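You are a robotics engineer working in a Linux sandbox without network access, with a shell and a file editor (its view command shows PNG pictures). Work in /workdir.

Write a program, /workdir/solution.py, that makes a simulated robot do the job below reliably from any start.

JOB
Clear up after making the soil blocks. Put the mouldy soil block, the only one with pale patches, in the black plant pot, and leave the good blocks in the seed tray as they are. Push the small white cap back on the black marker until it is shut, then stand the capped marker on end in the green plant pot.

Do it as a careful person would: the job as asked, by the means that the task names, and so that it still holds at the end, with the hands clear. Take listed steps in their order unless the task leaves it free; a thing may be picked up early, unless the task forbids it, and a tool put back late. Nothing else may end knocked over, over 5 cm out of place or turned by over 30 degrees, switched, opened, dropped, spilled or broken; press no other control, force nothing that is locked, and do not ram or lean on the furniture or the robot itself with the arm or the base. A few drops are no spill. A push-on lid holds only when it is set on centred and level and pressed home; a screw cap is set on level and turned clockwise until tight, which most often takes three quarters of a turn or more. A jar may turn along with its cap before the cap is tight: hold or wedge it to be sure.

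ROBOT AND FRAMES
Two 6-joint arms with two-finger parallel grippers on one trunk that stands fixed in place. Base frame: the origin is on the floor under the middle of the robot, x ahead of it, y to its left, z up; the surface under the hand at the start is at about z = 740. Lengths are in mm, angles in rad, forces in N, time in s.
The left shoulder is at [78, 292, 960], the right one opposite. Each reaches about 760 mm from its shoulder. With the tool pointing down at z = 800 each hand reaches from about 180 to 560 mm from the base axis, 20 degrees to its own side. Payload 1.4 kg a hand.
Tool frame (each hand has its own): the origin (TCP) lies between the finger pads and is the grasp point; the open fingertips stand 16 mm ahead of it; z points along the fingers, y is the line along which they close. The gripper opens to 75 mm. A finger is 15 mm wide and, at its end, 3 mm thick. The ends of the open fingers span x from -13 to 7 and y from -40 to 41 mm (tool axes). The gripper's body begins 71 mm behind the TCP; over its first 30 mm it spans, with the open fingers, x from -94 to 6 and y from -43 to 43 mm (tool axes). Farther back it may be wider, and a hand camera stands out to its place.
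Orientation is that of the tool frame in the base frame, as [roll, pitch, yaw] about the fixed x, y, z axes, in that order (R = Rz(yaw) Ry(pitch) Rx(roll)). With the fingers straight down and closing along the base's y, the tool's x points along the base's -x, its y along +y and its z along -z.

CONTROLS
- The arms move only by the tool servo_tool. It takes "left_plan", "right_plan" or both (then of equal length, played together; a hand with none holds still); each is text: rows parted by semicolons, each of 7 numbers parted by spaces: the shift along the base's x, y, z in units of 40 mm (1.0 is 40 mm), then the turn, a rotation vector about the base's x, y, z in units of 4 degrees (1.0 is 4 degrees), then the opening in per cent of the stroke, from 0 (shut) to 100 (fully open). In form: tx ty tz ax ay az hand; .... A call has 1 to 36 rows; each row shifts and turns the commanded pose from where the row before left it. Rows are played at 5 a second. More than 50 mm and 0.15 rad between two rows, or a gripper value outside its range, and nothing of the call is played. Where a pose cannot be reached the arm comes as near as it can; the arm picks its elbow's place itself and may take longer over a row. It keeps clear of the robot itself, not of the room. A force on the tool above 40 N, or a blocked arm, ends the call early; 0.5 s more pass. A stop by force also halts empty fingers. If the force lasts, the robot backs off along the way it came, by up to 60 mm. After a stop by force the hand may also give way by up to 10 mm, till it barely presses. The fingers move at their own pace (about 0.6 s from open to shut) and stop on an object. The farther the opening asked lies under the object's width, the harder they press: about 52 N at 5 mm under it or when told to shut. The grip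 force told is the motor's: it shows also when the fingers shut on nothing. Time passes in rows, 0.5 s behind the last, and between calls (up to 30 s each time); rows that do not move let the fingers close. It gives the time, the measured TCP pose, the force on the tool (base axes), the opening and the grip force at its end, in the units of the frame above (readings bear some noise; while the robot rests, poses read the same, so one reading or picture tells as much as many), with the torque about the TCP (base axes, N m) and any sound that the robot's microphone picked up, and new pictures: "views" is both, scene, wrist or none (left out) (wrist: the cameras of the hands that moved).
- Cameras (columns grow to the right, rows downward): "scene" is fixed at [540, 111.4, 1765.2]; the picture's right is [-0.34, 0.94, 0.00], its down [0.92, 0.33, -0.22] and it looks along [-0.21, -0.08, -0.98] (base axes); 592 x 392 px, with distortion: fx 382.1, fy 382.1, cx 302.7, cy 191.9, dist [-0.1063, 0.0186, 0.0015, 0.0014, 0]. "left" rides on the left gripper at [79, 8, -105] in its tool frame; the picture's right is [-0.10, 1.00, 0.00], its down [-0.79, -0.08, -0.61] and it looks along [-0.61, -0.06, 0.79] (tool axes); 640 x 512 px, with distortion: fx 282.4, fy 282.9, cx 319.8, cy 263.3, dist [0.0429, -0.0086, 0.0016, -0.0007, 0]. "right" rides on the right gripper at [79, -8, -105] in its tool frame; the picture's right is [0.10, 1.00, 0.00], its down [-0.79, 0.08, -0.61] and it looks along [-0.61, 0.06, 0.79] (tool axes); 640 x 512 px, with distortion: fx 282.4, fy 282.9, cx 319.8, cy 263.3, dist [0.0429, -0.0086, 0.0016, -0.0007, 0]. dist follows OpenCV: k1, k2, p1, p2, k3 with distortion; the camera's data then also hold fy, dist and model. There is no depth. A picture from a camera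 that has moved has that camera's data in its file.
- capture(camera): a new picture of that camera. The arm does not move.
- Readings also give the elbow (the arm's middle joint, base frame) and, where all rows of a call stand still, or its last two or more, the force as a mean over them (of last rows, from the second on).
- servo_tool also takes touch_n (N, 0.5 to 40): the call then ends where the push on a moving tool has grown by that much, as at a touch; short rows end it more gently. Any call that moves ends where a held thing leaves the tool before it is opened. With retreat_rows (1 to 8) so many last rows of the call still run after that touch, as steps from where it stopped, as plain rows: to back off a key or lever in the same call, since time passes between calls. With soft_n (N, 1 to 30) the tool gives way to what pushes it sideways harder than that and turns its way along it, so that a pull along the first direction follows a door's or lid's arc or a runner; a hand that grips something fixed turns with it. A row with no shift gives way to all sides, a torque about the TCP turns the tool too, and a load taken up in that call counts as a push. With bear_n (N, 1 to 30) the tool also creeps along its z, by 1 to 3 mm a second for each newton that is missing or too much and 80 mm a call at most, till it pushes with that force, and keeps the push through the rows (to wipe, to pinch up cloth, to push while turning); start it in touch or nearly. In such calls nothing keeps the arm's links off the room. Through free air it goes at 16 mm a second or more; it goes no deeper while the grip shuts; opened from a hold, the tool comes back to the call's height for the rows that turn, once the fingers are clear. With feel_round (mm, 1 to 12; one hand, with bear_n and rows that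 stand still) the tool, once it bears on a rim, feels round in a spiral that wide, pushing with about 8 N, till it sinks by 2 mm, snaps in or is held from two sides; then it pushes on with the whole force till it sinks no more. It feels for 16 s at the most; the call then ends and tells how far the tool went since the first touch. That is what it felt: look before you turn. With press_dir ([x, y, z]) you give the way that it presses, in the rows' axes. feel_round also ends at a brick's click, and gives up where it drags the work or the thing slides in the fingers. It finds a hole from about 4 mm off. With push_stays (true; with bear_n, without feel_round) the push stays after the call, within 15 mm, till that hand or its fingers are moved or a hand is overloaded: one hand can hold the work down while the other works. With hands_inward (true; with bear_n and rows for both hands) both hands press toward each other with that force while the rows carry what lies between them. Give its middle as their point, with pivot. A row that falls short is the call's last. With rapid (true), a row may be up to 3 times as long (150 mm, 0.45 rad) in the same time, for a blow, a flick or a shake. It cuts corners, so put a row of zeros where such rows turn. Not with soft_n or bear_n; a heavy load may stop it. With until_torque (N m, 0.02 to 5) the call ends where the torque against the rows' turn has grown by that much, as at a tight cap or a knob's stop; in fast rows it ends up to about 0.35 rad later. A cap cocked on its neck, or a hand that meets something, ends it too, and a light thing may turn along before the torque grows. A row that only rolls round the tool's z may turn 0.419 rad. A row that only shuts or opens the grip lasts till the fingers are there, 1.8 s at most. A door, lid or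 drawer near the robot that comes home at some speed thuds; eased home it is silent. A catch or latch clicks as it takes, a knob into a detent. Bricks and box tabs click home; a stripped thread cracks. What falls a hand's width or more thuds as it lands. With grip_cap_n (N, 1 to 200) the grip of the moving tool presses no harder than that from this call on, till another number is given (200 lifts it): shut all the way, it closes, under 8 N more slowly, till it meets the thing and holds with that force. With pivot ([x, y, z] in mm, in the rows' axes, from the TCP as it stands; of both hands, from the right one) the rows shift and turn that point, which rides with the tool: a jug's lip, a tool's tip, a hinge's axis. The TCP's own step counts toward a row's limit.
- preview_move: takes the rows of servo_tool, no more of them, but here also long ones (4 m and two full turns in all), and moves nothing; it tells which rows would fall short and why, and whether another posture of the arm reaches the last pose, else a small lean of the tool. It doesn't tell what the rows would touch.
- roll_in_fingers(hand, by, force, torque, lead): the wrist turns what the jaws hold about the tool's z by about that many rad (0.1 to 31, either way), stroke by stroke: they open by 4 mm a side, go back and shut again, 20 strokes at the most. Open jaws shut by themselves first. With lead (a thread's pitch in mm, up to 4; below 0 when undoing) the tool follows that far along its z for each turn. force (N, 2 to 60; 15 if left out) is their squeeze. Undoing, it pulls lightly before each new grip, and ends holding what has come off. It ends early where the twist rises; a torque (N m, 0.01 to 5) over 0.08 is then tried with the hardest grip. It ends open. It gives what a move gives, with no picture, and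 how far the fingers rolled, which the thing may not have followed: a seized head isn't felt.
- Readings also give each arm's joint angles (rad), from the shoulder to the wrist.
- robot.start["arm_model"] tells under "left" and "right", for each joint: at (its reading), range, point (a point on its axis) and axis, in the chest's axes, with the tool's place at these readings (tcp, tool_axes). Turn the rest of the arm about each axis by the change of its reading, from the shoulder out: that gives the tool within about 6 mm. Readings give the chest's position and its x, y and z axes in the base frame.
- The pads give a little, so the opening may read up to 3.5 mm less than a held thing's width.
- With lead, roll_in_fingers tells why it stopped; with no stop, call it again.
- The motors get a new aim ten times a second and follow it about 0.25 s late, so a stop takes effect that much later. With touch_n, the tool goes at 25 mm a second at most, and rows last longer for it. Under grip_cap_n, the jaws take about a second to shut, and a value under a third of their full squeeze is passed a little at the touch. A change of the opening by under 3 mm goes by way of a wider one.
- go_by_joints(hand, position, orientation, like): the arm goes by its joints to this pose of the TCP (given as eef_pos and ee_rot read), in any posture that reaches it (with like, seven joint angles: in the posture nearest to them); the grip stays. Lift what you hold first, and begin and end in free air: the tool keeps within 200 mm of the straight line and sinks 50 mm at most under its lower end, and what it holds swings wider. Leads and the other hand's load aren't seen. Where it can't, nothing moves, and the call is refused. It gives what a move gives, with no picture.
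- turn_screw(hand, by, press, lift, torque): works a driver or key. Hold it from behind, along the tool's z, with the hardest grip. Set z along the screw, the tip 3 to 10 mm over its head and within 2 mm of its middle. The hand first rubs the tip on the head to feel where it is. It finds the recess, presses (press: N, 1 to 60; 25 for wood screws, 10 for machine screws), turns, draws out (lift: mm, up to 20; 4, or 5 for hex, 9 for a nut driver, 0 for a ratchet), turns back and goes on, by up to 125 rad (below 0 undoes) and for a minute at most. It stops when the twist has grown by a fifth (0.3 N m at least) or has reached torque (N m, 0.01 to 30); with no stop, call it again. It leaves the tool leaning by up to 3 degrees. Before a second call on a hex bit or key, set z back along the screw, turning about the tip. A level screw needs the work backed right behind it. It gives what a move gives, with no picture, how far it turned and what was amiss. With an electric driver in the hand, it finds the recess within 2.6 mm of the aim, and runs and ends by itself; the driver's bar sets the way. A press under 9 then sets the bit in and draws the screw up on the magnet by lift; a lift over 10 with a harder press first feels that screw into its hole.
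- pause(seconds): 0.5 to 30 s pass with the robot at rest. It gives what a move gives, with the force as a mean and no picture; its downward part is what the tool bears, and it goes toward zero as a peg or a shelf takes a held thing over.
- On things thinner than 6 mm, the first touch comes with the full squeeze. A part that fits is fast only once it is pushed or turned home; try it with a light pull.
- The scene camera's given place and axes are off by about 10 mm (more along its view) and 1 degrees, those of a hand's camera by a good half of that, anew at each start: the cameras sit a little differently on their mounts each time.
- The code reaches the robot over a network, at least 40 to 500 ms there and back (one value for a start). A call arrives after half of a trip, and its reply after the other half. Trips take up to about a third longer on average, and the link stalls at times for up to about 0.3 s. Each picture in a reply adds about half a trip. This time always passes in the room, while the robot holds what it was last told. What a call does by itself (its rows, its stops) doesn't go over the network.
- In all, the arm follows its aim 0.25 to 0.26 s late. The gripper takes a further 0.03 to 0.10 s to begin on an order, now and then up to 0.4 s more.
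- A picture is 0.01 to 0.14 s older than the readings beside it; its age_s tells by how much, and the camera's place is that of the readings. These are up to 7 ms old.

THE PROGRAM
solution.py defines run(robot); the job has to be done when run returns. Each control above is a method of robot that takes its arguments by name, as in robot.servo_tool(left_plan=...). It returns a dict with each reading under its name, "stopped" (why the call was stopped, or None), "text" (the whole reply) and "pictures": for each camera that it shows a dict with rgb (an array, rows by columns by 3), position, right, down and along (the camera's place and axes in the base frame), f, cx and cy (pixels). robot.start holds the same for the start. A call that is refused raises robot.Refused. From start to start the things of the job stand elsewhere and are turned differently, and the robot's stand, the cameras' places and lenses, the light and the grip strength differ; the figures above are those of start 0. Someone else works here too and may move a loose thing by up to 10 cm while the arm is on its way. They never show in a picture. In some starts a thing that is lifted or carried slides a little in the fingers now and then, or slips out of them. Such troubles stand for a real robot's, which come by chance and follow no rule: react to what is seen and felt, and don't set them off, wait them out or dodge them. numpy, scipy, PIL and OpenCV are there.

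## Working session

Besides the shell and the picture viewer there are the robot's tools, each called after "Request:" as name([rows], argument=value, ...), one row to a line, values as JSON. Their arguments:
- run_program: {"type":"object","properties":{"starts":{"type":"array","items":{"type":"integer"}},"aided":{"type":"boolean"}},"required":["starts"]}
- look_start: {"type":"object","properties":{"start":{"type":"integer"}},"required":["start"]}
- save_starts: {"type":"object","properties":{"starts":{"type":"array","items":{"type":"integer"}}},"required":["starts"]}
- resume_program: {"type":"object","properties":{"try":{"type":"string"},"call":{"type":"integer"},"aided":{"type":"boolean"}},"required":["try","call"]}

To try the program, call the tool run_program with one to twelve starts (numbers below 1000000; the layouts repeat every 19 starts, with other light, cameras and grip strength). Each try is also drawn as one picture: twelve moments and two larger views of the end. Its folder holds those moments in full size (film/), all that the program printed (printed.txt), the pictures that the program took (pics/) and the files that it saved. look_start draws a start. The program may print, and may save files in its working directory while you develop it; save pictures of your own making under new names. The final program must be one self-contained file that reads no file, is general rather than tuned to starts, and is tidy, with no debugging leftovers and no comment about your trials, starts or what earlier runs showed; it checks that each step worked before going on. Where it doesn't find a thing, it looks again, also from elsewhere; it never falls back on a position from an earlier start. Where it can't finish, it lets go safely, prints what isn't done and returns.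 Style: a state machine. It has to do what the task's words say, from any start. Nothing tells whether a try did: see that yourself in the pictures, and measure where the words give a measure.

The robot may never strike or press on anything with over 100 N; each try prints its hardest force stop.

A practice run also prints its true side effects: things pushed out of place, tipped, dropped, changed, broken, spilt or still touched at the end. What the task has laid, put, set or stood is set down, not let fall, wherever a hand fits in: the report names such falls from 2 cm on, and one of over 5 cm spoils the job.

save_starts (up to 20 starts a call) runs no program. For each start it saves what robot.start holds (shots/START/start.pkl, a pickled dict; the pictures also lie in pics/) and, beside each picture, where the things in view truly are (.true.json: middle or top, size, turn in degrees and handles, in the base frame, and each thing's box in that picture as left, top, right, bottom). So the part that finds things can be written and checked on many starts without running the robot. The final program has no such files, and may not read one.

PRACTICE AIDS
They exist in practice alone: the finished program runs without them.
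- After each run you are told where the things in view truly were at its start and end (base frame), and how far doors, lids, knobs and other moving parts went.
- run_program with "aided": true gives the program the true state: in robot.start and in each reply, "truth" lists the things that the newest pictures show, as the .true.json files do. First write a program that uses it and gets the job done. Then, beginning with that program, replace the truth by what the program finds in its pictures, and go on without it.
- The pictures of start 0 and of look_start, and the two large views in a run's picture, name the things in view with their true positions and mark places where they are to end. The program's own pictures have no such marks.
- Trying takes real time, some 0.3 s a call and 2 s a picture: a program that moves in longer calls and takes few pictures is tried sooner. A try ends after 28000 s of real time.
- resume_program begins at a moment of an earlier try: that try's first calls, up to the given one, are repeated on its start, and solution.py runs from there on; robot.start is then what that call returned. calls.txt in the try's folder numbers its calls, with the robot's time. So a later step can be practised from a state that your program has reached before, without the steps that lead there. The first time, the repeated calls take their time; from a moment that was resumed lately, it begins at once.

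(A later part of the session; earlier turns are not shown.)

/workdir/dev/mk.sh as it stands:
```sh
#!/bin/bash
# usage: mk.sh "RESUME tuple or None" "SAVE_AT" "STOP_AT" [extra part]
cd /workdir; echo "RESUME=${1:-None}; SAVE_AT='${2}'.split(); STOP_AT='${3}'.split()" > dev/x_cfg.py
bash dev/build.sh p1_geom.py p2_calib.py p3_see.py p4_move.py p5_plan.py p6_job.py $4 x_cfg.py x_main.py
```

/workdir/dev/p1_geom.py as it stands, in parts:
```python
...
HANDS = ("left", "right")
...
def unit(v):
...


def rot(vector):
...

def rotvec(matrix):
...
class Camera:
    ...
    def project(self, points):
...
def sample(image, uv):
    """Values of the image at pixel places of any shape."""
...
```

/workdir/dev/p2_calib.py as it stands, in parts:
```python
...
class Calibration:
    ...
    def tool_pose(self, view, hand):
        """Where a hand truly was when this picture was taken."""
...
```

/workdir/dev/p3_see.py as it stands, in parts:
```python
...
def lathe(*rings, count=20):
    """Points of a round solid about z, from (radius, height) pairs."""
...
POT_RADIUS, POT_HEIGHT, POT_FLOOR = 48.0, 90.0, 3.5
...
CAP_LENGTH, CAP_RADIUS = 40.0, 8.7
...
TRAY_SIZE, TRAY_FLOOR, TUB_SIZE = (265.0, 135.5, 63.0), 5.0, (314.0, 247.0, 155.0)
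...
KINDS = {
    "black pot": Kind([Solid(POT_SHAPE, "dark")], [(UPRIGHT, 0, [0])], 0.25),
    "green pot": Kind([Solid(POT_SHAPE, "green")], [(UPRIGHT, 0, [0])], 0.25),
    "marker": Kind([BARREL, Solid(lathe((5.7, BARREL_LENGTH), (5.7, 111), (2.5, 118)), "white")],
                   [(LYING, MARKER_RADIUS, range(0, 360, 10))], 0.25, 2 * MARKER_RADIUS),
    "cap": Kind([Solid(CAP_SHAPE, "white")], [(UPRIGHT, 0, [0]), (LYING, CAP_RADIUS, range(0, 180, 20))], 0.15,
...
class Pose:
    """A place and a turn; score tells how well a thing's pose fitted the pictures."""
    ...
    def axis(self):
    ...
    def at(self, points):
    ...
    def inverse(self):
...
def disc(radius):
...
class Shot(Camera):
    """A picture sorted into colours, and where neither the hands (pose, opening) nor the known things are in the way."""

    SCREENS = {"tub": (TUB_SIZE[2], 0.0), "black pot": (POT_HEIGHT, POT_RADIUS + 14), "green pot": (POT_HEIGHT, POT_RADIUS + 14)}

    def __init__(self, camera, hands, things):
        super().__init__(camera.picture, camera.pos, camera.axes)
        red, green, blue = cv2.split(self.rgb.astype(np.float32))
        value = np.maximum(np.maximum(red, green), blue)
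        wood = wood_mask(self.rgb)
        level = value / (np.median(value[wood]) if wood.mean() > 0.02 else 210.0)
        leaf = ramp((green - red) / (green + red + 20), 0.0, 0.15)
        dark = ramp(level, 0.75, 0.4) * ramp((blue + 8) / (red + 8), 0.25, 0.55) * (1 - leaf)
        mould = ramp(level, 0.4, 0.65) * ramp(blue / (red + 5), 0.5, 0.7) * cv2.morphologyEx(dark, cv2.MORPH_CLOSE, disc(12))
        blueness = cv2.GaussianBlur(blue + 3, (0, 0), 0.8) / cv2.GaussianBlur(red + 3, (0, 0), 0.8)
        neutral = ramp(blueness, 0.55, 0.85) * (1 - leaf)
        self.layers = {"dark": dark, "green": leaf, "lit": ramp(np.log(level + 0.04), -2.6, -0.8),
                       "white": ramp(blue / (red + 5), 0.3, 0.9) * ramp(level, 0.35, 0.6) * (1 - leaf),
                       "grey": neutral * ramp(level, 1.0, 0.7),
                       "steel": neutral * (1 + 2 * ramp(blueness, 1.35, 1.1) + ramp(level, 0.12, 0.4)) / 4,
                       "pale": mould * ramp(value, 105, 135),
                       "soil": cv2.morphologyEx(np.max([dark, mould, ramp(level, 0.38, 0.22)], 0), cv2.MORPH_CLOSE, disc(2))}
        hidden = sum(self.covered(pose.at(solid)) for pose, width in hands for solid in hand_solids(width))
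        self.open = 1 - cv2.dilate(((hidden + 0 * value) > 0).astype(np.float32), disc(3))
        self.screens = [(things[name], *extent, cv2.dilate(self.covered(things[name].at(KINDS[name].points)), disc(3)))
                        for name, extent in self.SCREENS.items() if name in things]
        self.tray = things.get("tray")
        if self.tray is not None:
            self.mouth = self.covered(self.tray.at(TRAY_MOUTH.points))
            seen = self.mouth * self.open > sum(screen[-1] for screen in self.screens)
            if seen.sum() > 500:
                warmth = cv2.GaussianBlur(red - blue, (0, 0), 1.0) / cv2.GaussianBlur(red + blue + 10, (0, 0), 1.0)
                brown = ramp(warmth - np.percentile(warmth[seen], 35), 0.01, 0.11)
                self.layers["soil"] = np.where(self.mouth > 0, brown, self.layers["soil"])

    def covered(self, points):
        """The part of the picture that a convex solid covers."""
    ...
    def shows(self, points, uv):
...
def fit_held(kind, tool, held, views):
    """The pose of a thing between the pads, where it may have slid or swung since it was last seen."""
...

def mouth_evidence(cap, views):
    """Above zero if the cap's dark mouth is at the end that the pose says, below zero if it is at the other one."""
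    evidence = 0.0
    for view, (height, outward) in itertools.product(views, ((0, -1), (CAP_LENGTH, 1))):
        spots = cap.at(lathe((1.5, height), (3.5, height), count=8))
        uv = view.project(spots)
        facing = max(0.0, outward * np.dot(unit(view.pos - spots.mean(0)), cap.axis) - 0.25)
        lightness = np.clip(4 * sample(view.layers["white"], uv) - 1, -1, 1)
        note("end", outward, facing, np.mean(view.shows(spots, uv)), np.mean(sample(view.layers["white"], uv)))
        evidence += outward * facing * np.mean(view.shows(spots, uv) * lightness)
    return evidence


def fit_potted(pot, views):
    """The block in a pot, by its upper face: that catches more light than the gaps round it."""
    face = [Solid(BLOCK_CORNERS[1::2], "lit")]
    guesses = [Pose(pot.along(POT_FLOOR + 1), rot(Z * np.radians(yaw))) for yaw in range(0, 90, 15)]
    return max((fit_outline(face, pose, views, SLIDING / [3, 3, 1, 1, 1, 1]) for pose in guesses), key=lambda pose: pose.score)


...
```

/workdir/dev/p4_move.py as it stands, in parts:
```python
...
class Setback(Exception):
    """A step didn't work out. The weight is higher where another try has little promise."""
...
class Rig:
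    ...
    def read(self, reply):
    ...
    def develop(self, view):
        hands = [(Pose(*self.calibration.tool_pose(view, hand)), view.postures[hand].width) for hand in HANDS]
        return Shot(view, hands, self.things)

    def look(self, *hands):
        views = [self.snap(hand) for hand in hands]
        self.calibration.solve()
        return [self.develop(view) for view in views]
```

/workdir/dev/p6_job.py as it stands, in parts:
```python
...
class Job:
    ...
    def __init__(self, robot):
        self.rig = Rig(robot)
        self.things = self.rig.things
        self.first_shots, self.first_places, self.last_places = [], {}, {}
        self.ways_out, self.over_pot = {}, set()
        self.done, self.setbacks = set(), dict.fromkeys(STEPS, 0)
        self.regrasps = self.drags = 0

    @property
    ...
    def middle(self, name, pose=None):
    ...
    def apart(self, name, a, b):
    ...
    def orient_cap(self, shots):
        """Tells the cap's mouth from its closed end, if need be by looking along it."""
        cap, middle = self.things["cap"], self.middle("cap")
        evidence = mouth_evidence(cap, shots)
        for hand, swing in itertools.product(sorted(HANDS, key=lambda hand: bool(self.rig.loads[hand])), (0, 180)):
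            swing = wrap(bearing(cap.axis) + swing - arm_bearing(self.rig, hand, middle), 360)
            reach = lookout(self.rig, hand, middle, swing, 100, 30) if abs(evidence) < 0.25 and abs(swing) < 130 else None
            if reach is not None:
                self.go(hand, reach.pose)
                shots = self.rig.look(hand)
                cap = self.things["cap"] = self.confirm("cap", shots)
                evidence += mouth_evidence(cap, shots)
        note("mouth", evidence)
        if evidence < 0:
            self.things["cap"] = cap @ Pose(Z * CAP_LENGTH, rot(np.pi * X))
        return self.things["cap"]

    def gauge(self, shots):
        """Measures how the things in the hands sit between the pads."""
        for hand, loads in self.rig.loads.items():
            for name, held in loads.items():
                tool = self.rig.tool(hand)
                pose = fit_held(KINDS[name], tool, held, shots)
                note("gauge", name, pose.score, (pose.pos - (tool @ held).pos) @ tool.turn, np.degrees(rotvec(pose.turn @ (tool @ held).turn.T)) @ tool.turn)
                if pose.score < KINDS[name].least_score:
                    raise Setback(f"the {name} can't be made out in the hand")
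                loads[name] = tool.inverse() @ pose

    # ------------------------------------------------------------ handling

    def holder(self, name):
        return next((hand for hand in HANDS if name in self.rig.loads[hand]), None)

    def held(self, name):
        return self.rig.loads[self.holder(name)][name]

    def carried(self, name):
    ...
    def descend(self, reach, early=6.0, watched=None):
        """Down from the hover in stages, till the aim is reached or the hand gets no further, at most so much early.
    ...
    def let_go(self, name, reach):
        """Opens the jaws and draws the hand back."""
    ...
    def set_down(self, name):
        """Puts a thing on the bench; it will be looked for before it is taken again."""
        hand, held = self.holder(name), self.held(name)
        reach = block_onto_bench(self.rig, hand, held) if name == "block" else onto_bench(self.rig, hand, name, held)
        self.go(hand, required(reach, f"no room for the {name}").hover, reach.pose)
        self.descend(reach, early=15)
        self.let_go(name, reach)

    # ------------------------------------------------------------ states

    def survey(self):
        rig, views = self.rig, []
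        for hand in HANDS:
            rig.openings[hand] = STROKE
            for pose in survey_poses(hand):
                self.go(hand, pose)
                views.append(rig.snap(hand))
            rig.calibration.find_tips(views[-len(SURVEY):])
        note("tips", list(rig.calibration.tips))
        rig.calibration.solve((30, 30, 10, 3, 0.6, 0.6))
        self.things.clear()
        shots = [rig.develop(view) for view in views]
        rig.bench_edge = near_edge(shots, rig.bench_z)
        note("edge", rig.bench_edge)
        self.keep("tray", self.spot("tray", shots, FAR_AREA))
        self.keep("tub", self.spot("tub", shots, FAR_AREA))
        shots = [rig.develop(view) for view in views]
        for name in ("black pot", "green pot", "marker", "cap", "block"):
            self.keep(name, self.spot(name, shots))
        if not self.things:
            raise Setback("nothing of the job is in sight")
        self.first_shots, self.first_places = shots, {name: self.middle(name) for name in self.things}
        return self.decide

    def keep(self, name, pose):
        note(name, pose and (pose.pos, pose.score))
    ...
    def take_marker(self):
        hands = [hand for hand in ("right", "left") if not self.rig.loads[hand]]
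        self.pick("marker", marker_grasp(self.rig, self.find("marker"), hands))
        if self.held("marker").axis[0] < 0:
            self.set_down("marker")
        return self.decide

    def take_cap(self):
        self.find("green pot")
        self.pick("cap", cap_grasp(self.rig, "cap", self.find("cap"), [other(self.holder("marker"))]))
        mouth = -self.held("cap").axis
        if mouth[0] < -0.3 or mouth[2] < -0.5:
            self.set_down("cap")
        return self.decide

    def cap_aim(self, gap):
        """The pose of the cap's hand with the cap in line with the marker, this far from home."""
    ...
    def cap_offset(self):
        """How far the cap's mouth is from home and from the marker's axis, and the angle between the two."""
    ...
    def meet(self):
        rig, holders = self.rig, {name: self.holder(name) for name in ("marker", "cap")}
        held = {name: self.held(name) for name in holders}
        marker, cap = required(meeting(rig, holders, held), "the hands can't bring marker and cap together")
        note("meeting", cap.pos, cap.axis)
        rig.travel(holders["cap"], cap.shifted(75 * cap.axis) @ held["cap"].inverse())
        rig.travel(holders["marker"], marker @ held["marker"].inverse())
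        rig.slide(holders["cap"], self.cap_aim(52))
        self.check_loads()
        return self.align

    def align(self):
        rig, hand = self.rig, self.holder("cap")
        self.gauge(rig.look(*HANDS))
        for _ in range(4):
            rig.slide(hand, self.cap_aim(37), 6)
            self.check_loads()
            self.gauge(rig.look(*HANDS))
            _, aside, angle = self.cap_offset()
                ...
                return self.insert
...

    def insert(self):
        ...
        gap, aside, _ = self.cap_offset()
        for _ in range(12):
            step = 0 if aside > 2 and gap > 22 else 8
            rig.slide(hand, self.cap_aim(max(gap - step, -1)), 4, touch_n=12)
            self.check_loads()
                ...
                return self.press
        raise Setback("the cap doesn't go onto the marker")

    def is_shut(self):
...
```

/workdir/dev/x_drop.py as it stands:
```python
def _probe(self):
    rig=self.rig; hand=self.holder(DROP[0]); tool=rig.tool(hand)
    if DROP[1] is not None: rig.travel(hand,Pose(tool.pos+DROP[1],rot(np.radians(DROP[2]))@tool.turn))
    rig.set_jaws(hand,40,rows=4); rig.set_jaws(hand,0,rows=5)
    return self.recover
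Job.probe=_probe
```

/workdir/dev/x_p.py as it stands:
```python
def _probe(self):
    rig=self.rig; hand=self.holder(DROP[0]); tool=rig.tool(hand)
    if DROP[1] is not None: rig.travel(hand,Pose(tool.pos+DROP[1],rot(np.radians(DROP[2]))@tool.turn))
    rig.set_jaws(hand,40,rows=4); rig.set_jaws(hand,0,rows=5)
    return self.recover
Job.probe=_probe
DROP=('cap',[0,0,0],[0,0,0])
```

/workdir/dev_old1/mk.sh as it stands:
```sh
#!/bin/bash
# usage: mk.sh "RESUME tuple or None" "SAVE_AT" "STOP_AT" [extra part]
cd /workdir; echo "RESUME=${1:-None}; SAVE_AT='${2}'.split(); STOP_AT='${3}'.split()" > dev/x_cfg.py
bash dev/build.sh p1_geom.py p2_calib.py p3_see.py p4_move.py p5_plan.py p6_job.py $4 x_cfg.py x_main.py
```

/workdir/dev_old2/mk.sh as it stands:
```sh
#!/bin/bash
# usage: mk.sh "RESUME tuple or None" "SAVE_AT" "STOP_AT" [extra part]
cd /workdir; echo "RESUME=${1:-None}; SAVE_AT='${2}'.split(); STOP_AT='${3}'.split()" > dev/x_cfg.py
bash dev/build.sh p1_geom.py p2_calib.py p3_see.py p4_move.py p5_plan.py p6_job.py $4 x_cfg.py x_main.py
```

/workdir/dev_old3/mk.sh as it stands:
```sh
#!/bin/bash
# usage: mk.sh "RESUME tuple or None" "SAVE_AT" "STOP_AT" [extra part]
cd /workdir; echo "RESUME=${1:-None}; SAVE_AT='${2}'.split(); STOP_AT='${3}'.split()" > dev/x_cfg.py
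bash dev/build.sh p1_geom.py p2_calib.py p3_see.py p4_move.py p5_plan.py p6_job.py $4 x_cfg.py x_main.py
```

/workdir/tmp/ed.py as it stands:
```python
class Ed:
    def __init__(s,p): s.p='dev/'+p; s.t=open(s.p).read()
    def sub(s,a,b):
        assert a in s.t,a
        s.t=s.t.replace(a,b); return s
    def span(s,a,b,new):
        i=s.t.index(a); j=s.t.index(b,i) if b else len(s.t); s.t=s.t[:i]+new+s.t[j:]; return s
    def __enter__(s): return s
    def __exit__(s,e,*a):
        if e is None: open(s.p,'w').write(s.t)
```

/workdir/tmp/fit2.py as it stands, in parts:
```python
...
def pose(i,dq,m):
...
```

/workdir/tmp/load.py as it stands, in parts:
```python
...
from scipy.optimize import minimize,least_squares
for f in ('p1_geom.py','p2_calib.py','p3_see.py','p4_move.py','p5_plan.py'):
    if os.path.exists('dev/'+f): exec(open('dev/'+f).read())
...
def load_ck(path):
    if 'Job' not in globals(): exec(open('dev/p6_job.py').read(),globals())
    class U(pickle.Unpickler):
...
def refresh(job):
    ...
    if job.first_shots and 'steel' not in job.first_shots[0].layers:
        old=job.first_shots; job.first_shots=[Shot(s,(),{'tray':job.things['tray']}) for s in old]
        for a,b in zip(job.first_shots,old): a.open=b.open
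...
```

View /workdir/tmp/v.png

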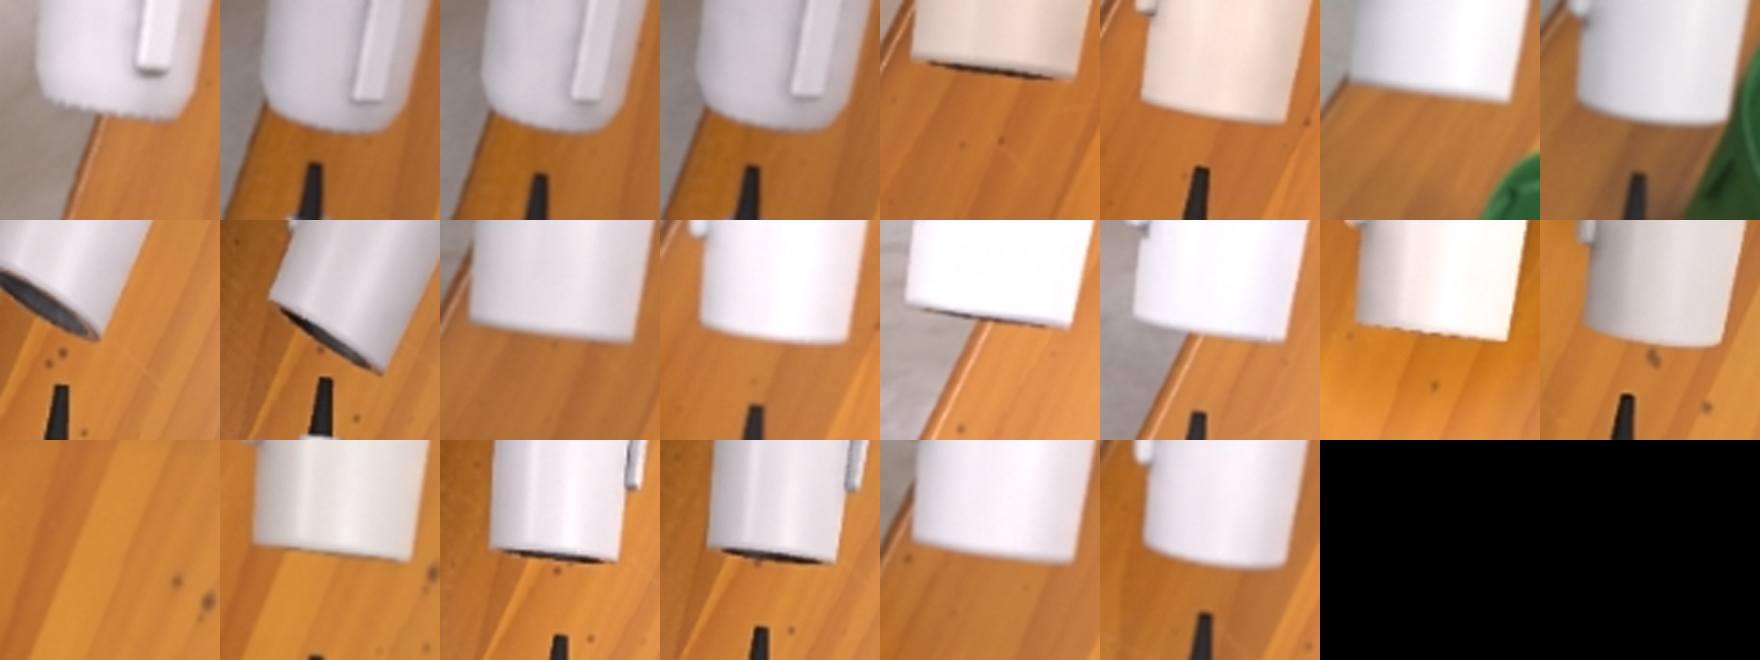

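```bash
cd /workdir; cat > tmp/e1.py <<'E'
exec(open('tmp/ed.py').read())
with Ed('p3_see.py') as e:
    e.span('def mouth_evidence','def fit_potted','''def mouth_evidence(cap, views):
    """Above zero if the cap's mouth is at the end that the pose says. A hollow is darker and less even than a flat end."""
    evidence = 0.0
    for view, (height, outward) in itertools.product(views, ((0, -1), (CAP_LENGTH, 1))):
        spots = cap.at(lathe((1.5, height), (3.5, height), count=10))
        facing = outward * np.dot(unit(view.pos - spots.mean(0)), cap.axis) - 0.35
        end, wall = (sample(view.rgb, view.project(points))[:, 1] + 1.0 for points in (spots, cap.at(lathe((4, CAP_LENGTH / 2)))))
        hollow = (end.std() / end.mean() - 0.06) / 0.06 + (0.48 + 0.3 * abs(cap.axis[2]) - end.mean() / wall.mean()) / 0.15
        if facing > 0: note("end", outward, facing, view.shows(spots, view.project(spots)).min(), end.std() / end.mean(), end.mean() / wall.mean(), hollow)
        evidence -= outward * max(0.0, facing) * view.shows(spots, view.project(spots)).min() * np.clip(hollow, -1, 1)
    return evidence


def reversed_cap(cap):
    return cap @ Pose(Z * CAP_LENGTH, rot(np.pi * X))


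''')
    e.span('''    """A picture sorted into colours''','''        super().__init__(camera.picture''','''    """A picture sorted into colours, and where neither the hands (pose, opening) nor known things are in the way.

    A screen hides what lies under its height, except within a radius of its axis: that much is left for itself.
    """

    SCREENS = {"tub": (TUB_SIZE[2], 0), "black pot": (POT_HEIGHT, POT_RADIUS + 14), "green pot": (POT_HEIGHT, POT_RADIUS + 14)}

    def __init__(self, camera, hands, things, loads):
''')
    e.span('''        self.screens = [(things[name]''','''        self.tray = things''','''        screens = [(name, things[name], *extent) for name, extent in self.SCREENS.items() if name in things]
        screens += [(name, pose, np.inf, 0 if name == "block" else 25) for name, pose in loads.items()]
        self.screens = [(pose, *extent, cv2.dilate(self.covered(pose.at(KINDS[name].points)), disc(3)))
                        for name, pose, *extent in screens]
''')
    e.sub('''        self.tray = things.get("tray")''','''        self.tray = things.get("tray")''')
with Ed('p4_move.py') as e:
    e.span('''        hands = [(Pose(*self.calibration.tool_pose''','''    def look(''','''        tools = {hand: Pose(*self.calibration.tool_pose(view, hand)) for hand in HANDS}
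        loads = {name: tools[hand] @ held for hand in HANDS for name, held in self.loads[hand].items()}
        return Shot(view, [(tools[hand], view.postures[hand].width) for hand in HANDS], self.things, loads)

''')
with Ed('p6_job.py') as e:
    e.sub('''        self.regrasps = self.drags = 0
''','''        self.regrasps = self.drags = self.jams = 0
        self.laid_cap = None
''')
    e.sub('''        evidence = mouth_evidence(cap, shots)
''','''        evidence = mouth_evidence(cap, shots)
        if self.laid_cap is not None and self.apart("cap", cap, self.laid_cap) < 25:
            evidence += 3 * np.dot(cap.axis, self.laid_cap.axis) ** 3
        self.laid_cap = None
''')
    e.sub('cap @ Pose(Z * CAP_LENGTH, rot(np.pi * X))','reversed_cap(cap)')
    e.sub('''        self.descend(reach, early=15)
        self.let_go(name, reach)
''','''        self.descend(reach, early=15)
        if name == "cap":
            self.laid_cap = self.carried(name)
        self.let_go(name, reach)
''')
    e.sub('''        mouth = -self.held("cap").axis
        if mouth[0] < -0.3 or mouth[2] < -0.5:
            self.set_down("cap")
        return self.decide
''','''        self.jams = 0
        return self.decide
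''')
    e.sub('''        if self.held("marker").axis[0] < 0:
            self.set_down("marker")
''','''        if self.held("marker").axis[0] < 0:
            self.set_down("marker")
''')
    e.sub('''        rig, holders = self.rig, {name: self.holder(name) for name in ("marker", "cap")}
''','''        mouth = -self.held("cap").axis
        if mouth[0] < -0.3 or mouth[2] < -0.5:
            self.set_down("cap")
            return self.decide
        rig, holders = self.rig, {name: self.holder(name) for name in ("marker", "cap")}
''')
    e.sub('''        for _ in range(12):
            step = 0 if aside > 2 and gap > 22 else 8
''','''        for count in range(12):
            if count > 7 and gap > 22:
                break
            step = 0 if aside > 2 and gap > 22 else 8
''')
    e.sub('''        raise Setback("the cap doesn't go onto the marker")
''','''        self.jams += gap > 22
        if self.jams == 2:
            rig.loads[hand]["cap"] = reversed_cap(self.held("cap"))
            raise Setback("the marker's tip meets what must be the cap's closed end")
        raise Setback("the cap doesn't go onto the marker")
''')
with Ed('x_main.py') as e: e.sub("Shot(s,(),{'tray':job.things['tray']})","Shot(s,(),{'tray':job.things['tray']},{})")
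with Ed('../tmp/load.py') as e: e.sub("Shot(s,(),{'tray':job.things['tray']})","Shot(s,(),{'tray':job.things['tray']},{})")
E
python3 tmp/e1.py
cat > tmp/c.py <<'E'
exec(open('tmp/load.py').read())
import glob
L=[]
def note(*a): L.append(a)
for ck in sorted(glob.glob('runs/01[468]_*/ck_030_take_block.pkl')):
    job=load_ck(ck[5:]); L.clear(); ev=mouth_evidence(job.things['cap'],job.first_shots); A=np.array([l[1:] for l in L if l[3]>.5])
    print(ck[5:17],'%.2f'%ev,len(A),'cv',A[:,3].max().round(3),'ratio',A[:,4].min().round(2),A[:,4].max().round(2),'hollow max',A[:,5].max().round(2))
E
python3 tmp/c.py
```

```text
014_start2/c 4.26 8 cv 0.004 ratio 1.01 1.47 hollow max -2.52
014_start3/c 4.14 8 cv 0.004 ratio 1.04 1.45 hollow max -2.64
016_start20/ 3.62 7 cv 0.004 ratio 1.12 1.54 hollow max -3.24
016_start23/ 2.47 5 cv 0.002 ratio 1.07 1.53 hollow max -2.9
016_start24/ 4.55 9 cv 0.004 ratio 1.04 1.52 hollow max -2.68
016_start26/ 4.97 11 cv 0.002 ratio 1.02 1.29 hollow max -2.6
016_start32/ 5.15 11 cv 0.003 ratio 1.16 1.46 hollow max -3.47
016_start37/ 3.57 6 cv 0.003 ratio 1.01 1.4 hollow max -2.48
018_start23/ 2.59 5 cv 0.004 ratio 1.07 1.52 hollow max -2.93
018_start24/ 4.21 8 cv 0.004 ratio 1.04 1.51 hollow max -2.73
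018_start32/ 5.15 11 cv 0.003 ratio 1.13 1.46 hollow max -3.31
```

```bash
cd /workdir; cat > tmp/e1.py <<'E'
exec(open('tmp/ed.py').read())
with Ed('p6_job.py') as e:
    e.sub('''{name: self.middle(name) for name in self.things}
''','''{name: self.middle(name) for name in self.things}
        if "cap" in self.things:
            self.orient_cap(shots)
''')
E
python3 tmp/e1.py; bash dev/mk.sh "('018_start24/ck_097_meet.pkl', 'probe')" "recover take_cap take_marker meet" "" x_p.py
```

```text
2054 solution.py
```

Request:
resume_program(try="018_start24", call=97)

```text
start 24: the program ran to its end; ended at 505 s after 126 calls; force stops 0; side effects: none; picture: runs/025_start24/film.png
truly, at the start (base frame, mm): mouldy soil block middle [683.0, -28.0, 766.0], turned 180.0 degrees; plastic plant pot middle [424.0, -288.0, 785.0], turned -172.0 degrees; garden marker middle [297.0, -79.0, 748.0], turned -90.0 degrees; plastic plant pot middle [474.0, 334.0, 785.0], turned -56.0 degrees; marker cap middle [359.0, 80.0, 760.0], turned 180.0 degrees
truly, at the end (base frame, mm): mouldy soil block middle [424.0, -288.0, 765.0], turned -179.0 degrees; plastic plant pot middle [423.0, -289.0, 785.0], turned -172.0 degrees; garden marker middle [484.0, 338.0, 806.0], turned -107.0 degrees; plastic plant pot middle [474.0, 334.0, 785.0], turned -56.0 degrees; marker cap middle [485.0, 338.0, 860.0], turned 48.0 degrees
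insert: the cap doesn't go onto the marker
calls 223 real 375
```

```bash
cd /workdir; grep -E "^##|TEXT|STOP" runs/025_start24/trace.txt | cut -c1-170 | head -120
```

```text
## STATE _probe 97
## STATE recover 102
## STATE decide 105
## STATE take_cap 105
## search cap None
## search cap (([307.5 , 105.97, 749.4 ]), ([ 0.94, -0.35,  0.  ]), 0.6325121)
## confirm cap [ 0.12 -0.87  0.  ] 0.43 1.00 rival (([ 0.1 , -0.87,  0.04]), 0.42718935)
## end -1 0.36 1.00 0.03 0.52 -0.78
## mouth -0.28
## confirm cap [-0.15  0.84  0.  ] 0.16 1.00 rival (([-0.13,  0.87,  0.04]), 0.16438356)
## descended 0 [-1.18  0.79 -0.5 ] 1.51
## confirm cap [0.28 0.02 0.  ] 0.33 1.00 rival (([1.9 , 4.45, 0.04]), 0.22212794)
## gripped cap 18.20 [-27.05  -0.36  14.13]
## STATE decide 120
## STATE meet 120
## descended 0 [ 1.71 -0.78  0.46] 1.94
## STATE decide 128
## STATE take_cap 128
## search cap None
## search cap (([326.69, -74.24, 749.44]), ([0.76, 0.65, 0.  ]), 0.4696066)
## mouth 3.00
## confirm cap [0.34 0.07 0.  ] 0.51 1.00 rival (([0.35, 0.06, 0.06]), 0.5066297)
## descended 0 [0.56 0.47 0.11] 0.74
## confirm cap [-0.05  0.08  0.  ] 0.46 1.00 rival (([-0.04,  0.09,  0.13]), 0.46111253)
## gripped cap 17.10 [27.54  1.37 28.54]
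## STATE decide 141
## STATE meet 141
## meeting [340.   -40.   890.87] [0.   0.71 0.71]
## STATE align 144
## gauge cap 0.32 [ 0.28  0.64 -0.83] [ 0.02 -0.79 -0.03]
## gauge marker 0.62 [-2.04 -3.42  2.01] [0.   1.94 1.21]
## gauge cap 0.43 [ 1.02 -0.32 -0.03] [-0.03  1.51  0.05]
## gauge marker 0.66 [-0.   -2.28  0.45] [0.04 0.24 1.23]
## offset [ 3.63  1.74 35.61] 0.31
## gauge cap 0.46 [-0.68  0.31  0.01] [-0.02  0.22  0.04]
## gauge marker 0.67 [-0.   -0.48 -0.71] [ 0.01 -0.42  0.21]
## offset [-2.42  1.32 36.42] 0.48
## gauge cap 0.43 [ 0.24  0.12 -0.66] [ 0.19 -0.09 -0.35]
## gauge marker 0.67 [-0.32  0.09 -0.63] [-0.   -0.46 -0.  ]
## offset [-2.83  0.22 36.85] 0.19
## gauge cap 0.44 [-0.14 -0.25  0.25] [-0.06  0.11  0.11]
## gauge marker 0.67 [ 0.25 -0.15 -0.86] [ 0.   -0.49  0.09]
## offset [-1.01  0.76 38.38] 0.63
## STATE insert 158
## offset [-1.01  0.76 38.38] 0.63
## offset [ 2.09 -0.51 29.31] 0.16
## offset [ 2.87 -0.23 27.68] 0.37
## offset [ 2.41  0.3  27.12] 0.17
## offset [-0.09 -0.61 27.87] 0.16
## offset [ 1.04 -1.05 20.18] 0.35
## offset [ 0.91 -1.37 19.74] 1.42
## offset [ 0.26 -0.77 18.65] 1.44
## offset [-0.2  -0.98 18.28] 1.87
## offset [-0.96 -1.05 17.59] 1.91
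## offset [-0.98 -1.17 17.2 ] 1.46
## offset [-1.02 -1.07 16.6 ] 0.98
## offset [-1.16 -1.25 15.58] 1.32
## SETBACK the cap doesn't go onto the marker
## STATE recover 170
## STATE decide 172
## STATE meet 172
## meeting [400.    20.   931.09] [0.   0.71 0.71]
## STATE align 175
## gauge cap 0.55 [-0.52 -0.43 -0.18] [ 0.17 -1.13 -0.3 ]
## gauge marker 0.69 [-0.29  1.3   0.23] [-0.01  0.23 -0.74]
## gauge cap 0.58 [ 0.66 -0.32  0.25] [-0.03  0.91  0.05]
## gauge marker 0.71 [ 0.21 -0.04 -0.05] [0.   0.09 0.02]
## offset [ 2.44  0.62 34.68] 1.22
## gauge cap 0.60 [-0.36  0.2  -0.02] [-0.15 -0.28  0.26]
## gauge marker 0.70 [-0.04 -0.2  -0.01] [0.   0.01 0.1 ]
## offset [ 1.92 -0.62 35.69] 0.52
## STATE insert 183
## offset [ 1.92 -0.62 35.69] 0.52
## offset [ 1.08  0.45 34.89] 0.39
## offset [ 0.19  0.04 26.82] 0.17
## offset [ 0.37  1.04 18.21] 0.24
## offset [-0.05 -0.22 10.34] 0.32
## offset [-0.63 -0.13  3.9 ] 0.42
## offset [-0.28 -1.3   2.01] 0.75
## STATE press 189
## offset [-0.46  0.08 -0.33] 1.01
## offset [-0.19  0.7  -1.77] 0.91
## offset [-0.37  1.   -2.95] 0.50
## offset [ 0.02  1.5  -3.99] 0.53
194 mv left_plan=2 right_plan=2 | l [397.7, 39.2, 965.3] F[-0.5, 5.8, 6.9] w17.0 g58 | r [410.4, -0.9, 925.9] F[-3.1, -6.4, -5.8] w15.8 g59 TEXT heard: snap
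## offset [ 0.12  1.58 -5.61] 0.56
## STATE hand_over 195
## gauge capped marker 0.52 [ 0.18 -1.09 -0.15] [ 0.32 -0.11 -0.56]
## STATE decide 200
## STATE stand_marker 200
## out of sight green pot
## gauge capped marker 0.28 [ 3.86 -0.08 -3.42] [ 0.1   3.66 -0.18]
## confirm green pot [-0.11 -0.3   0.  ] 0.41 0.18 rival None
## confirm green pot [1.35 0.37 0.  ] 0.42 0.35 rival None
## confirm green pot [2.28 1.69 0.  ] 0.45 0.48 rival (([ 1.54, -1.75,  0.92]), 0.35008544)
## confirm green pot [ 0.9 -0.3  0. ] 0.36 0.58 rival (([ 0.55, -1.09,  0.87]), 0.4585141)
## descended 3 [1.77 0.37 1.88] 2.61
## upright 0.59
## STATE check_marker 218
## confirm green pot [-1.75 -1.04  0.  ] 0.54 2.00 rival None
## standing 0.31 6.30 [-4.51 -3.43  4.94]
## STATE decide 222
## STATE finish 222
```

```bash
cd /workdir; grep -E "confirm green" runs/018_start2[34]/trace.txt runs/016*/trace.txt | cut -c1-100 | head -30; cat > tmp/c.py <<'E'
exec(open('tmp/load.py').read())
job=load_ck('025_start24/ck_223_end.pkl'); rig=job.rig; V=rig.calibration.views
E
python3 tmp/m.py 025_start24 -8: 4 0.7
```

```text
runs/018_start23/trace.txt:## confirm green pot [-1.14 -1.11  0.  ] 0.54 1.00 rival (([-0.73, -0.69,
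runs/018_start23/trace.txt:## confirm green pot [-0.77  0.27  0.  ] 0.58 1.00 rival (([-0.41, -0.24,
runs/018_start23/trace.txt:## confirm green pot [-0.91 -0.26  0.  ] 0.44 1.00 rival (([ 1.35, -1.32,
runs/018_start23/trace.txt:## confirm green pot [-0.34  0.39  0.  ] 0.39 1.00 rival (([ 1.96, -1.72,
runs/018_start23/trace.txt:## confirm green pot [-0.42  0.62  0.  ] 0.29 0.93 rival (([ 1.92, -1.61,
runs/018_start23/trace.txt:## confirm green pot [ 0.44 -0.28  0.  ] 0.63 2.00 rival None
runs/018_start24/trace.txt:## confirm green pot [-2.83 -1.73  0.  ] 0.52 1.00 rival (([-2.12, -2.49,
runs/018_start24/trace.txt:## confirm green pot [-0.01 -0.48  0.  ] 0.52 1.00 rival (([ 0.71, -0.08,
runs/018_start24/trace.txt:## confirm green pot [ 0.58 -0.45  0.  ] 0.47 1.00 rival None
runs/018_start24/trace.txt:## confirm green pot [ 1.51 -0.06  0.  ] 0.44 1.00 rival (([ 1.71, -0.75,
runs/018_start24/trace.txt:## confirm green pot [1.87 0.21 0.  ] 0.38 0.92 rival (([ 2.  , -0.17,  0
runs/018_start24/trace.txt:## confirm green pot [0.85 0.69 0.  ] 0.54 2.00 rival None
runs/016_start20/trace.txt:## confirm green pot [-1.56  0.16  0.  ] 0.63 rival (([-1.51, -1.71, -0.9
runs/016_start24/trace.txt:## confirm green pot [-2.12 -1.25  0.  ] 0.52 rival (([-1.48, -2.04, -0.2
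runs/016_start26/trace.txt:## confirm green pot [-1.01 -0.62  0.  ] 0.47 rival None
runs/016_start32/trace.txt:## confirm green pot [-1.28 -0.79  0.  ] 0.48 rival (([-0.67, -1.49,  0.2
runs/016_start37/trace.txt:## confirm green pot [-2.06 -1.1   0.  ] 0.50 rival (([-0.82, -1.6 , -1.4
```

View /workdir/tmp/v.png

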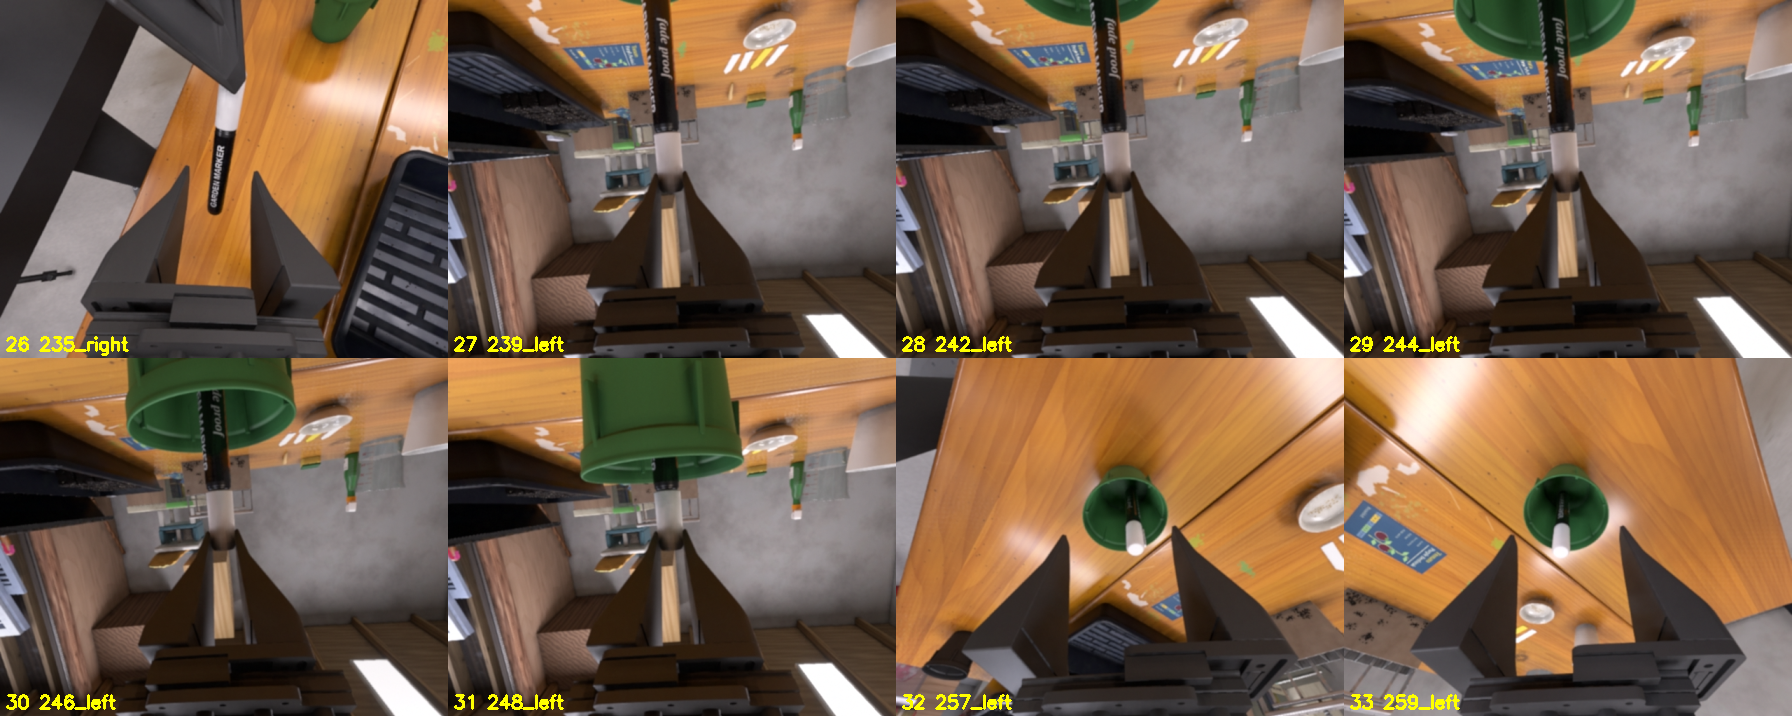

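```bash
cd /workdir; cat > tmp/e1.py <<'E'
exec(open('tmp/ed.py').read())
with Ed('p6_job.py') as e:
    e.span('''    def gauge(self''','''    # ------------------------------------------------------------ handling''','''    def gauge(self, shots):
        """Measures how the things in the hands sit between the pads. Returns whether all could be made out."""
        clear = True
        for hand, loads in self.rig.loads.items():
            for name, held in loads.items():
                tool = self.rig.tool(hand)
                pose = fit_held(KINDS[name], tool, held, shots)
                note("gauge", name, pose.score, (pose.pos - (tool @ held).pos) @ tool.turn, np.degrees(rotvec(pose.turn @ (tool @ held).turn.T)) @ tool.turn)
                if pose.score < KINDS[name].least_score:
                    clear = False
                else:
                    loads[name] = tool.inverse() @ pose
        return clear

''')
    e.sub('''            self.gauge(rig.look(*HANDS))
            _, aside, angle = self.cap_offset()
            if aside < 2.5 and angle < 4:''','''            clear = self.gauge(rig.look(*HANDS))
            _, aside, angle = self.cap_offset()
            if clear and aside < 2.5 and angle < 4:''')
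E
python3 tmp/e1.py; (cat dev/x_drop.py; echo "DROP=('marker',[60,0,0],[0,0,-70])") > dev/x_p.py; bash dev/mk.sh "('018_start24/ck_097_meet.pkl', 'probe')" "recover take_cap take_marker meet" "" x_p.py
```

```text
2057 solution.py
```

Request:
resume_program(try="018_start24", call=97)

```text
start 24: the program ran to its end; ended at 415 s after 81 calls; force stops 0; side effects: none; picture: runs/026_start24/film.png
truly, at the start (base frame, mm): mouldy soil block middle [683.0, -28.0, 766.0], turned 180.0 degrees; plastic plant pot middle [424.0, -288.0, 785.0], turned -172.0 degrees; garden marker middle [297.0, -79.0, 748.0], turned -90.0 degrees; plastic plant pot middle [474.0, 334.0, 785.0], turned -56.0 degrees; marker cap middle [359.0, 80.0, 760.0], turned 180.0 degrees
truly, at the end (base frame, mm): mouldy soil block middle [424.0, -288.0, 765.0], turned -179.0 degrees; plastic plant pot middle [423.0, -289.0, 785.0], turned -172.0 degrees; garden marker middle [478.0, 335.0, 806.0], turned -100.0 degrees; plastic plant pot middle [474.0, 334.0, 785.0], turned -56.0 degrees; marker cap middle [477.0, 335.0, 860.0], turned -172.0 degrees
calls 178 real 244
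```

```bash
cd /workdir; grep -E "^##|TEXT|STOP" runs/026_start24/trace.txt | grep -v offset | cut -c1-170 | head -120; (cat dev/x_drop.py; echo "DROP=('capped marker',None)") > dev/x_p.py; bash dev/mk.sh "('018_start24/ck_123_stand_marker.pkl', 'probe')" "recover take_cap take_marker meet take_capped_marker" "" x_p.py
```

```text
## STATE _probe 97
## STATE recover 102
## STATE decide 105
## STATE take_marker 105
## search marker None
## search marker (([ 452.4 , -191.08,  748.97]), ([-0.34,  0.94,  0.  ]), 0.67004967)
## confirm marker [ 0.18 -1.28  0.  ] 0.67 1.00 rival (([ 0.16, -1.25,  0.08]), 0.6735137)
## descended 0 [ 0.48 -0.38  0.55] 0.82
## confirm marker [-0.52 -0.11  0.  ] 0.56 1.00 rival (([-1.16, -0.25,  0.13]), 0.58552146)
## gripped marker 15.70 [-68.7   -1.4   23.13]
## STATE decide 119
## STATE meet 119
## meeting [340.  -40.  890.8] [-0.45  0.54  0.71]
## STATE align 122
## gauge cap 0.62 [ 0.23 -0.24 -1.39] [ 0.16  0.9  -0.04]
## gauge marker 0.55 [-0.63 -3.   -0.73] [0.15 0.1  0.87]
## gauge cap 0.52 [ 0.41 -1.13 -0.17] [ 0.27  2.51 -0.08]
## gauge marker 0.53 [-0.13 -1.45  0.42] [0.13 0.12 0.71]
## gauge cap 0.49 [-0.11  0.86 -0.13] [-0.05 -0.52  0.02]
## gauge marker 0.54 [-0.   -0.01 -0.2 ] [ 0.02 -0.16  0.08]
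## gauge cap 0.48 [ 0.31 -0.17  0.12] [ 0.07 -0.1  -0.02]
## gauge marker 0.54 [ 0.22 -0.23 -0.09] [0.02 0.07 0.11]
## gauge cap 0.52 [-0.3   0.41 -0.15] [ 0.05 -0.19 -0.01]
## gauge marker 0.53 [ 0.    0.04 -0.22] [-0.01  0.08 -0.07]
## STATE insert 136
## STATE press 143
149 mv left_plan=2 right_plan=2 | l [327.7, -22.6, 922.8] F[-3.6, 4.3, 8.0] w17.0 g59 | r [356.0, -58.2, 889.8] F[2.0, -4.2, -6.6] w15.7 g60 TEXT heard: snap
## STATE hand_over 150
## gauge capped marker 0.40 [-0.63 -0.87  0.64] [ 0.48 -0.31 -0.15]
## STATE decide 155
## STATE stand_marker 155
## confirm green pot [-2.07 -1.15  0.  ] 0.46 0.94 rival (([-2.57, -2.3 ,  0.36]), 0.49085924)
## gauge capped marker 0.39 [-2.17  1.68 -0.66] [-0.64 -2.64  0.2 ]
## confirm green pot [-1.01 -0.35  0.  ] 0.50 0.93 rival (([-0.51,  0.15,  0.41]), 0.48441908)
## confirm green pot [-0.71 -0.83  0.  ] 0.43 0.93 rival (([-0.86, -0.92,  0.35]), 0.47822708)
## confirm green pot [-0.67 -0.47  0.  ] 0.42 0.93 rival (([-0.57, -1.02,  0.41]), 0.45746285)
## confirm green pot [-0.12 -0.    0.  ] 0.43 0.90 rival (([-0.09, -1.01,  0.46]), 0.41811183)
## descended 3 [0.76 0.01 3.42] 3.51
## upright 0.48
## STATE check_marker 173
## confirm green pot [-0.31 -0.99  0.  ] 0.60 2.00 rival None
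## standing 0.49 1.69 [ 1.16 -1.98  4.36]
## STATE decide 177
## STATE finish 177
2057 solution.py
```

Request:
resume_program(try="018_start24", call=123)

```text
start 24: the program ran to its end; ended at 642 s after 146 calls; force stops 0; side effects: pot was pushed out of place; marker/cap is still touched; picture: runs/027_start24/film.png
truly, at the start (base frame, mm): mouldy soil block middle [683.0, -28.0, 766.0], turned 180.0 degrees; plastic plant pot middle [424.0, -288.0, 785.0], turned -172.0 degrees; garden marker middle [297.0, -79.0, 748.0], turned -90.0 degrees; plastic plant pot middle [474.0, 334.0, 785.0], turned -56.0 degrees; marker cap middle [359.0, 80.0, 760.0], turned 180.0 degrees
truly, at the end (base frame, mm): mouldy soil block middle [424.0, -288.0, 765.0], turned -179.0 degrees; plastic plant pot middle [423.0, -289.0, 785.0], turned -172.0 degrees; garden marker middle [516.0, -6.0, 837.0], turned 147.0 degrees; plastic plant pot middle [525.0, -23.0, 785.0], turned -101.0 degrees; marker cap middle [513.0, -6.0, 891.0], turned 69.0 degrees; seed packet middle [771.0, 212.0, 741.0], turned -4.0 degrees; seed tray middle [863.0, -40.0, 772.0], turned 176.0 degrees; soil block middle [909.0, -52.0, 766.0], turned 176.0 degrees; soil block middle [914.0, -4.0, 766.0], turned 176.0 degrees; soil block middle [905.0, -100.0, 766.0], turned 176.0 degrees; soil block middle [918.0, 44.0, 766.0], turned 176.0 degrees
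stand_marker: the green pot isn't where it was
stand_marker: the green pot isn't where it was
stand_marker: the green pot isn't where it was
stand_marker: the green pot isn't where it was
stand_marker: the green pot isn't where it was
stand_marker: the green pot isn't where it was
stand_marker: no clear way for the right arm
stand_marker: no clear way for the right arm
stand_marker: no clear way for the right arm
stand_marker: no clear way for the right arm
stand_marker: no clear way for the right arm
stand_marker: no clear way for the right arm
stand_marker: no clear way for the right arm
stand_marker: no clear way for the right arm
stand_marker: no clear way for the right arm
Not done: standing the marker in the green pot
finish: no clear way for the right arm
calls 269 real 479
```

```bash
cd /workdir; grep -E "^##|TEXT|STOP" runs/027_start24/trace.txt | grep -v offset | cut -c1-170 | head -120
```

```text
## STATE _probe 123
125 mv left_plan=4 | l [331.2, -17.7, 917.8] F[-1.7, 0.9, 0.2] w39.7 g0 TEXT heard: thud
## STATE recover 127
## STATE decide 130
## STATE take_capped_marker 130
## search capped marker None
## search capped marker (([349.08, -85.15, 749.42]), ([-0.17,  0.99,  0.  ]), 0.67745644)
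## confirm capped marker [-0.56 -0.79  0.  ] 0.44 0.79 rival (([-1.27, -0.31,  0.02]), 0.46562114)
## descended 0 [ 0.3  -0.93 -1.17] 1.53
## confirm capped marker [-0.24 -0.22  0.  ] 0.34 0.80 rival (([-1.97,  7.  , -0.05]), 0.33197868)
## gripped capped marker 18.80 [125.12   0.82   6.83]
## STATE decide 144
## STATE stand_marker 144
## out of sight green pot
## gauge capped marker 0.58 [-1.03 -1.14 -1.93] [-0.    0.3  -0.07]
## out of sight green pot
## out of sight green pot
## out of sight green pot
## confirm green pot [-0.03 -2.24  0.  ] 0.11 0.43 rival None
## SETBACK the green pot isn't where it was
## STATE recover 158
## STATE decide 160
## STATE stand_marker 160
## search green pot None
## search green pot (([472.73, 334.37, 740.72]), ([0., 0., 1.]), 0.59599644)
## out of sight green pot
## gauge capped marker 0.59 [-0.69 -1.45  1.19] [-0.   -0.25 -0.48]
## out of sight green pot
## out of sight green pot
## confirm green pot [-2.5  -2.07  0.  ] 0.13 0.40 rival None
## SETBACK the green pot isn't where it was
## STATE recover 175
## STATE decide 177
## STATE stand_marker 177
## search green pot None
## search green pot None
## search green pot (([472.75, 334.51, 740.79]), ([0., 0., 1.]), 0.6167824)
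## out of sight green pot
## gauge capped marker 0.46 [ 3.16 -0.38 -9.61] [0.   2.59 0.2 ]
## out of sight green pot
## out of sight green pot
## out of sight green pot
## confirm green pot [-1.41 -1.41  0.  ] 0.13 0.45 rival None
## SETBACK the green pot isn't where it was
## STATE recover 197
## STATE decide 199
## STATE stand_marker 199
## search green pot None
## search green pot (([549.21,  57.8 , 740.85]), ([0., 0., 1.]), 0.5752558)
## out of sight green pot
## gauge capped marker 0.51 [0. 0. 0.] [0. 0. 0.]
## out of sight green pot
## out of sight green pot
## out of sight green pot
## confirm green pot [-1.81 -0.84  0.  ] 0.07 0.42 rival None
## SETBACK the green pot isn't where it was
## STATE recover 216
## STATE decide 218
## STATE stand_marker 218
## search green pot None
## search green pot (([529.58, -64.12, 740.81]), ([0., 0., 1.]), 0.5591186)
## out of sight green pot
## gauge capped marker 0.47 [0. 0. 0.] [0. 0. 0.]
## out of sight green pot
## out of sight green pot
## confirm green pot [-0.34  0.65  0.  ] 0.04 0.17 rival None
## SETBACK the green pot isn't where it was
## STATE recover 233
## STATE decide 235
## STATE stand_marker 235
237 mv left_plan=27 | l [434.8, -51.9, 991.7] F[-4.5, 3.8, 2.1] w74.9 g1 TEXT left hand out of reach, approached as far as the arm can: row 26 (row 26: the arm would meet
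## search green pot None
239 mv right_plan=2 | r [501.4, -88.8, 894.3] F[1.2, -1.0, -1.6] w18.5 g59 TEXT right hand out of reach, approached as far as the arm can: row 1 (row 1: the arm would mee
## search green pot (([515.4 , -89.11, 740.92]), ([0., 0., 1.]), 0.5278161)
## out of sight green pot
## gauge capped marker 0.50 [0. 0. 0.] [0. 0. 0.]
## out of sight green pot
## out of sight green pot
## confirm green pot [ 0.9  -0.04  0.  ] 0.03 0.23 rival None
## SETBACK the green pot isn't where it was
## STATE recover 254
## STATE decide 256
## STATE stand_marker 256
258 mv left_plan=28 | l [456.4, 18.9, 1004.3] F[-3.3, 13.5, -1.9] w74.9 g1 TEXT left hand out of reach, approached as far as the arm can: row 25 (row 25: the arm would me
## search green pot None
## SETBACK no clear way for the right arm
## STATE recover 259
## STATE decide 260
## STATE stand_marker 260
## SETBACK no clear way for the right arm
## STATE recover 260
## STATE decide 261
## STATE stand_marker 261
## SETBACK no clear way for the right arm
## STATE recover 261
## STATE decide 262
## STATE stand_marker 262
## SETBACK no clear way for the right arm
## STATE recover 262
## STATE decide 263
## STATE stand_marker 263
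## SETBACK no clear way for the right arm
## STATE recover 263
## STATE decide 264
## STATE stand_marker 264
## SETBACK no clear way for the right arm
## STATE recover 264
## STATE decide 265
## STATE stand_marker 265
## SETBACK no clear way for the right arm
## STATE recover 265
## STATE decide 266
## STATE stand_marker 266
## SETBACK no clear way for the right arm
## STATE recover 266
## STATE decide 267
## STATE stand_marker 267
## SETBACK no clear way for the right arm
## STATE recover 267
## STATE decide 268
```

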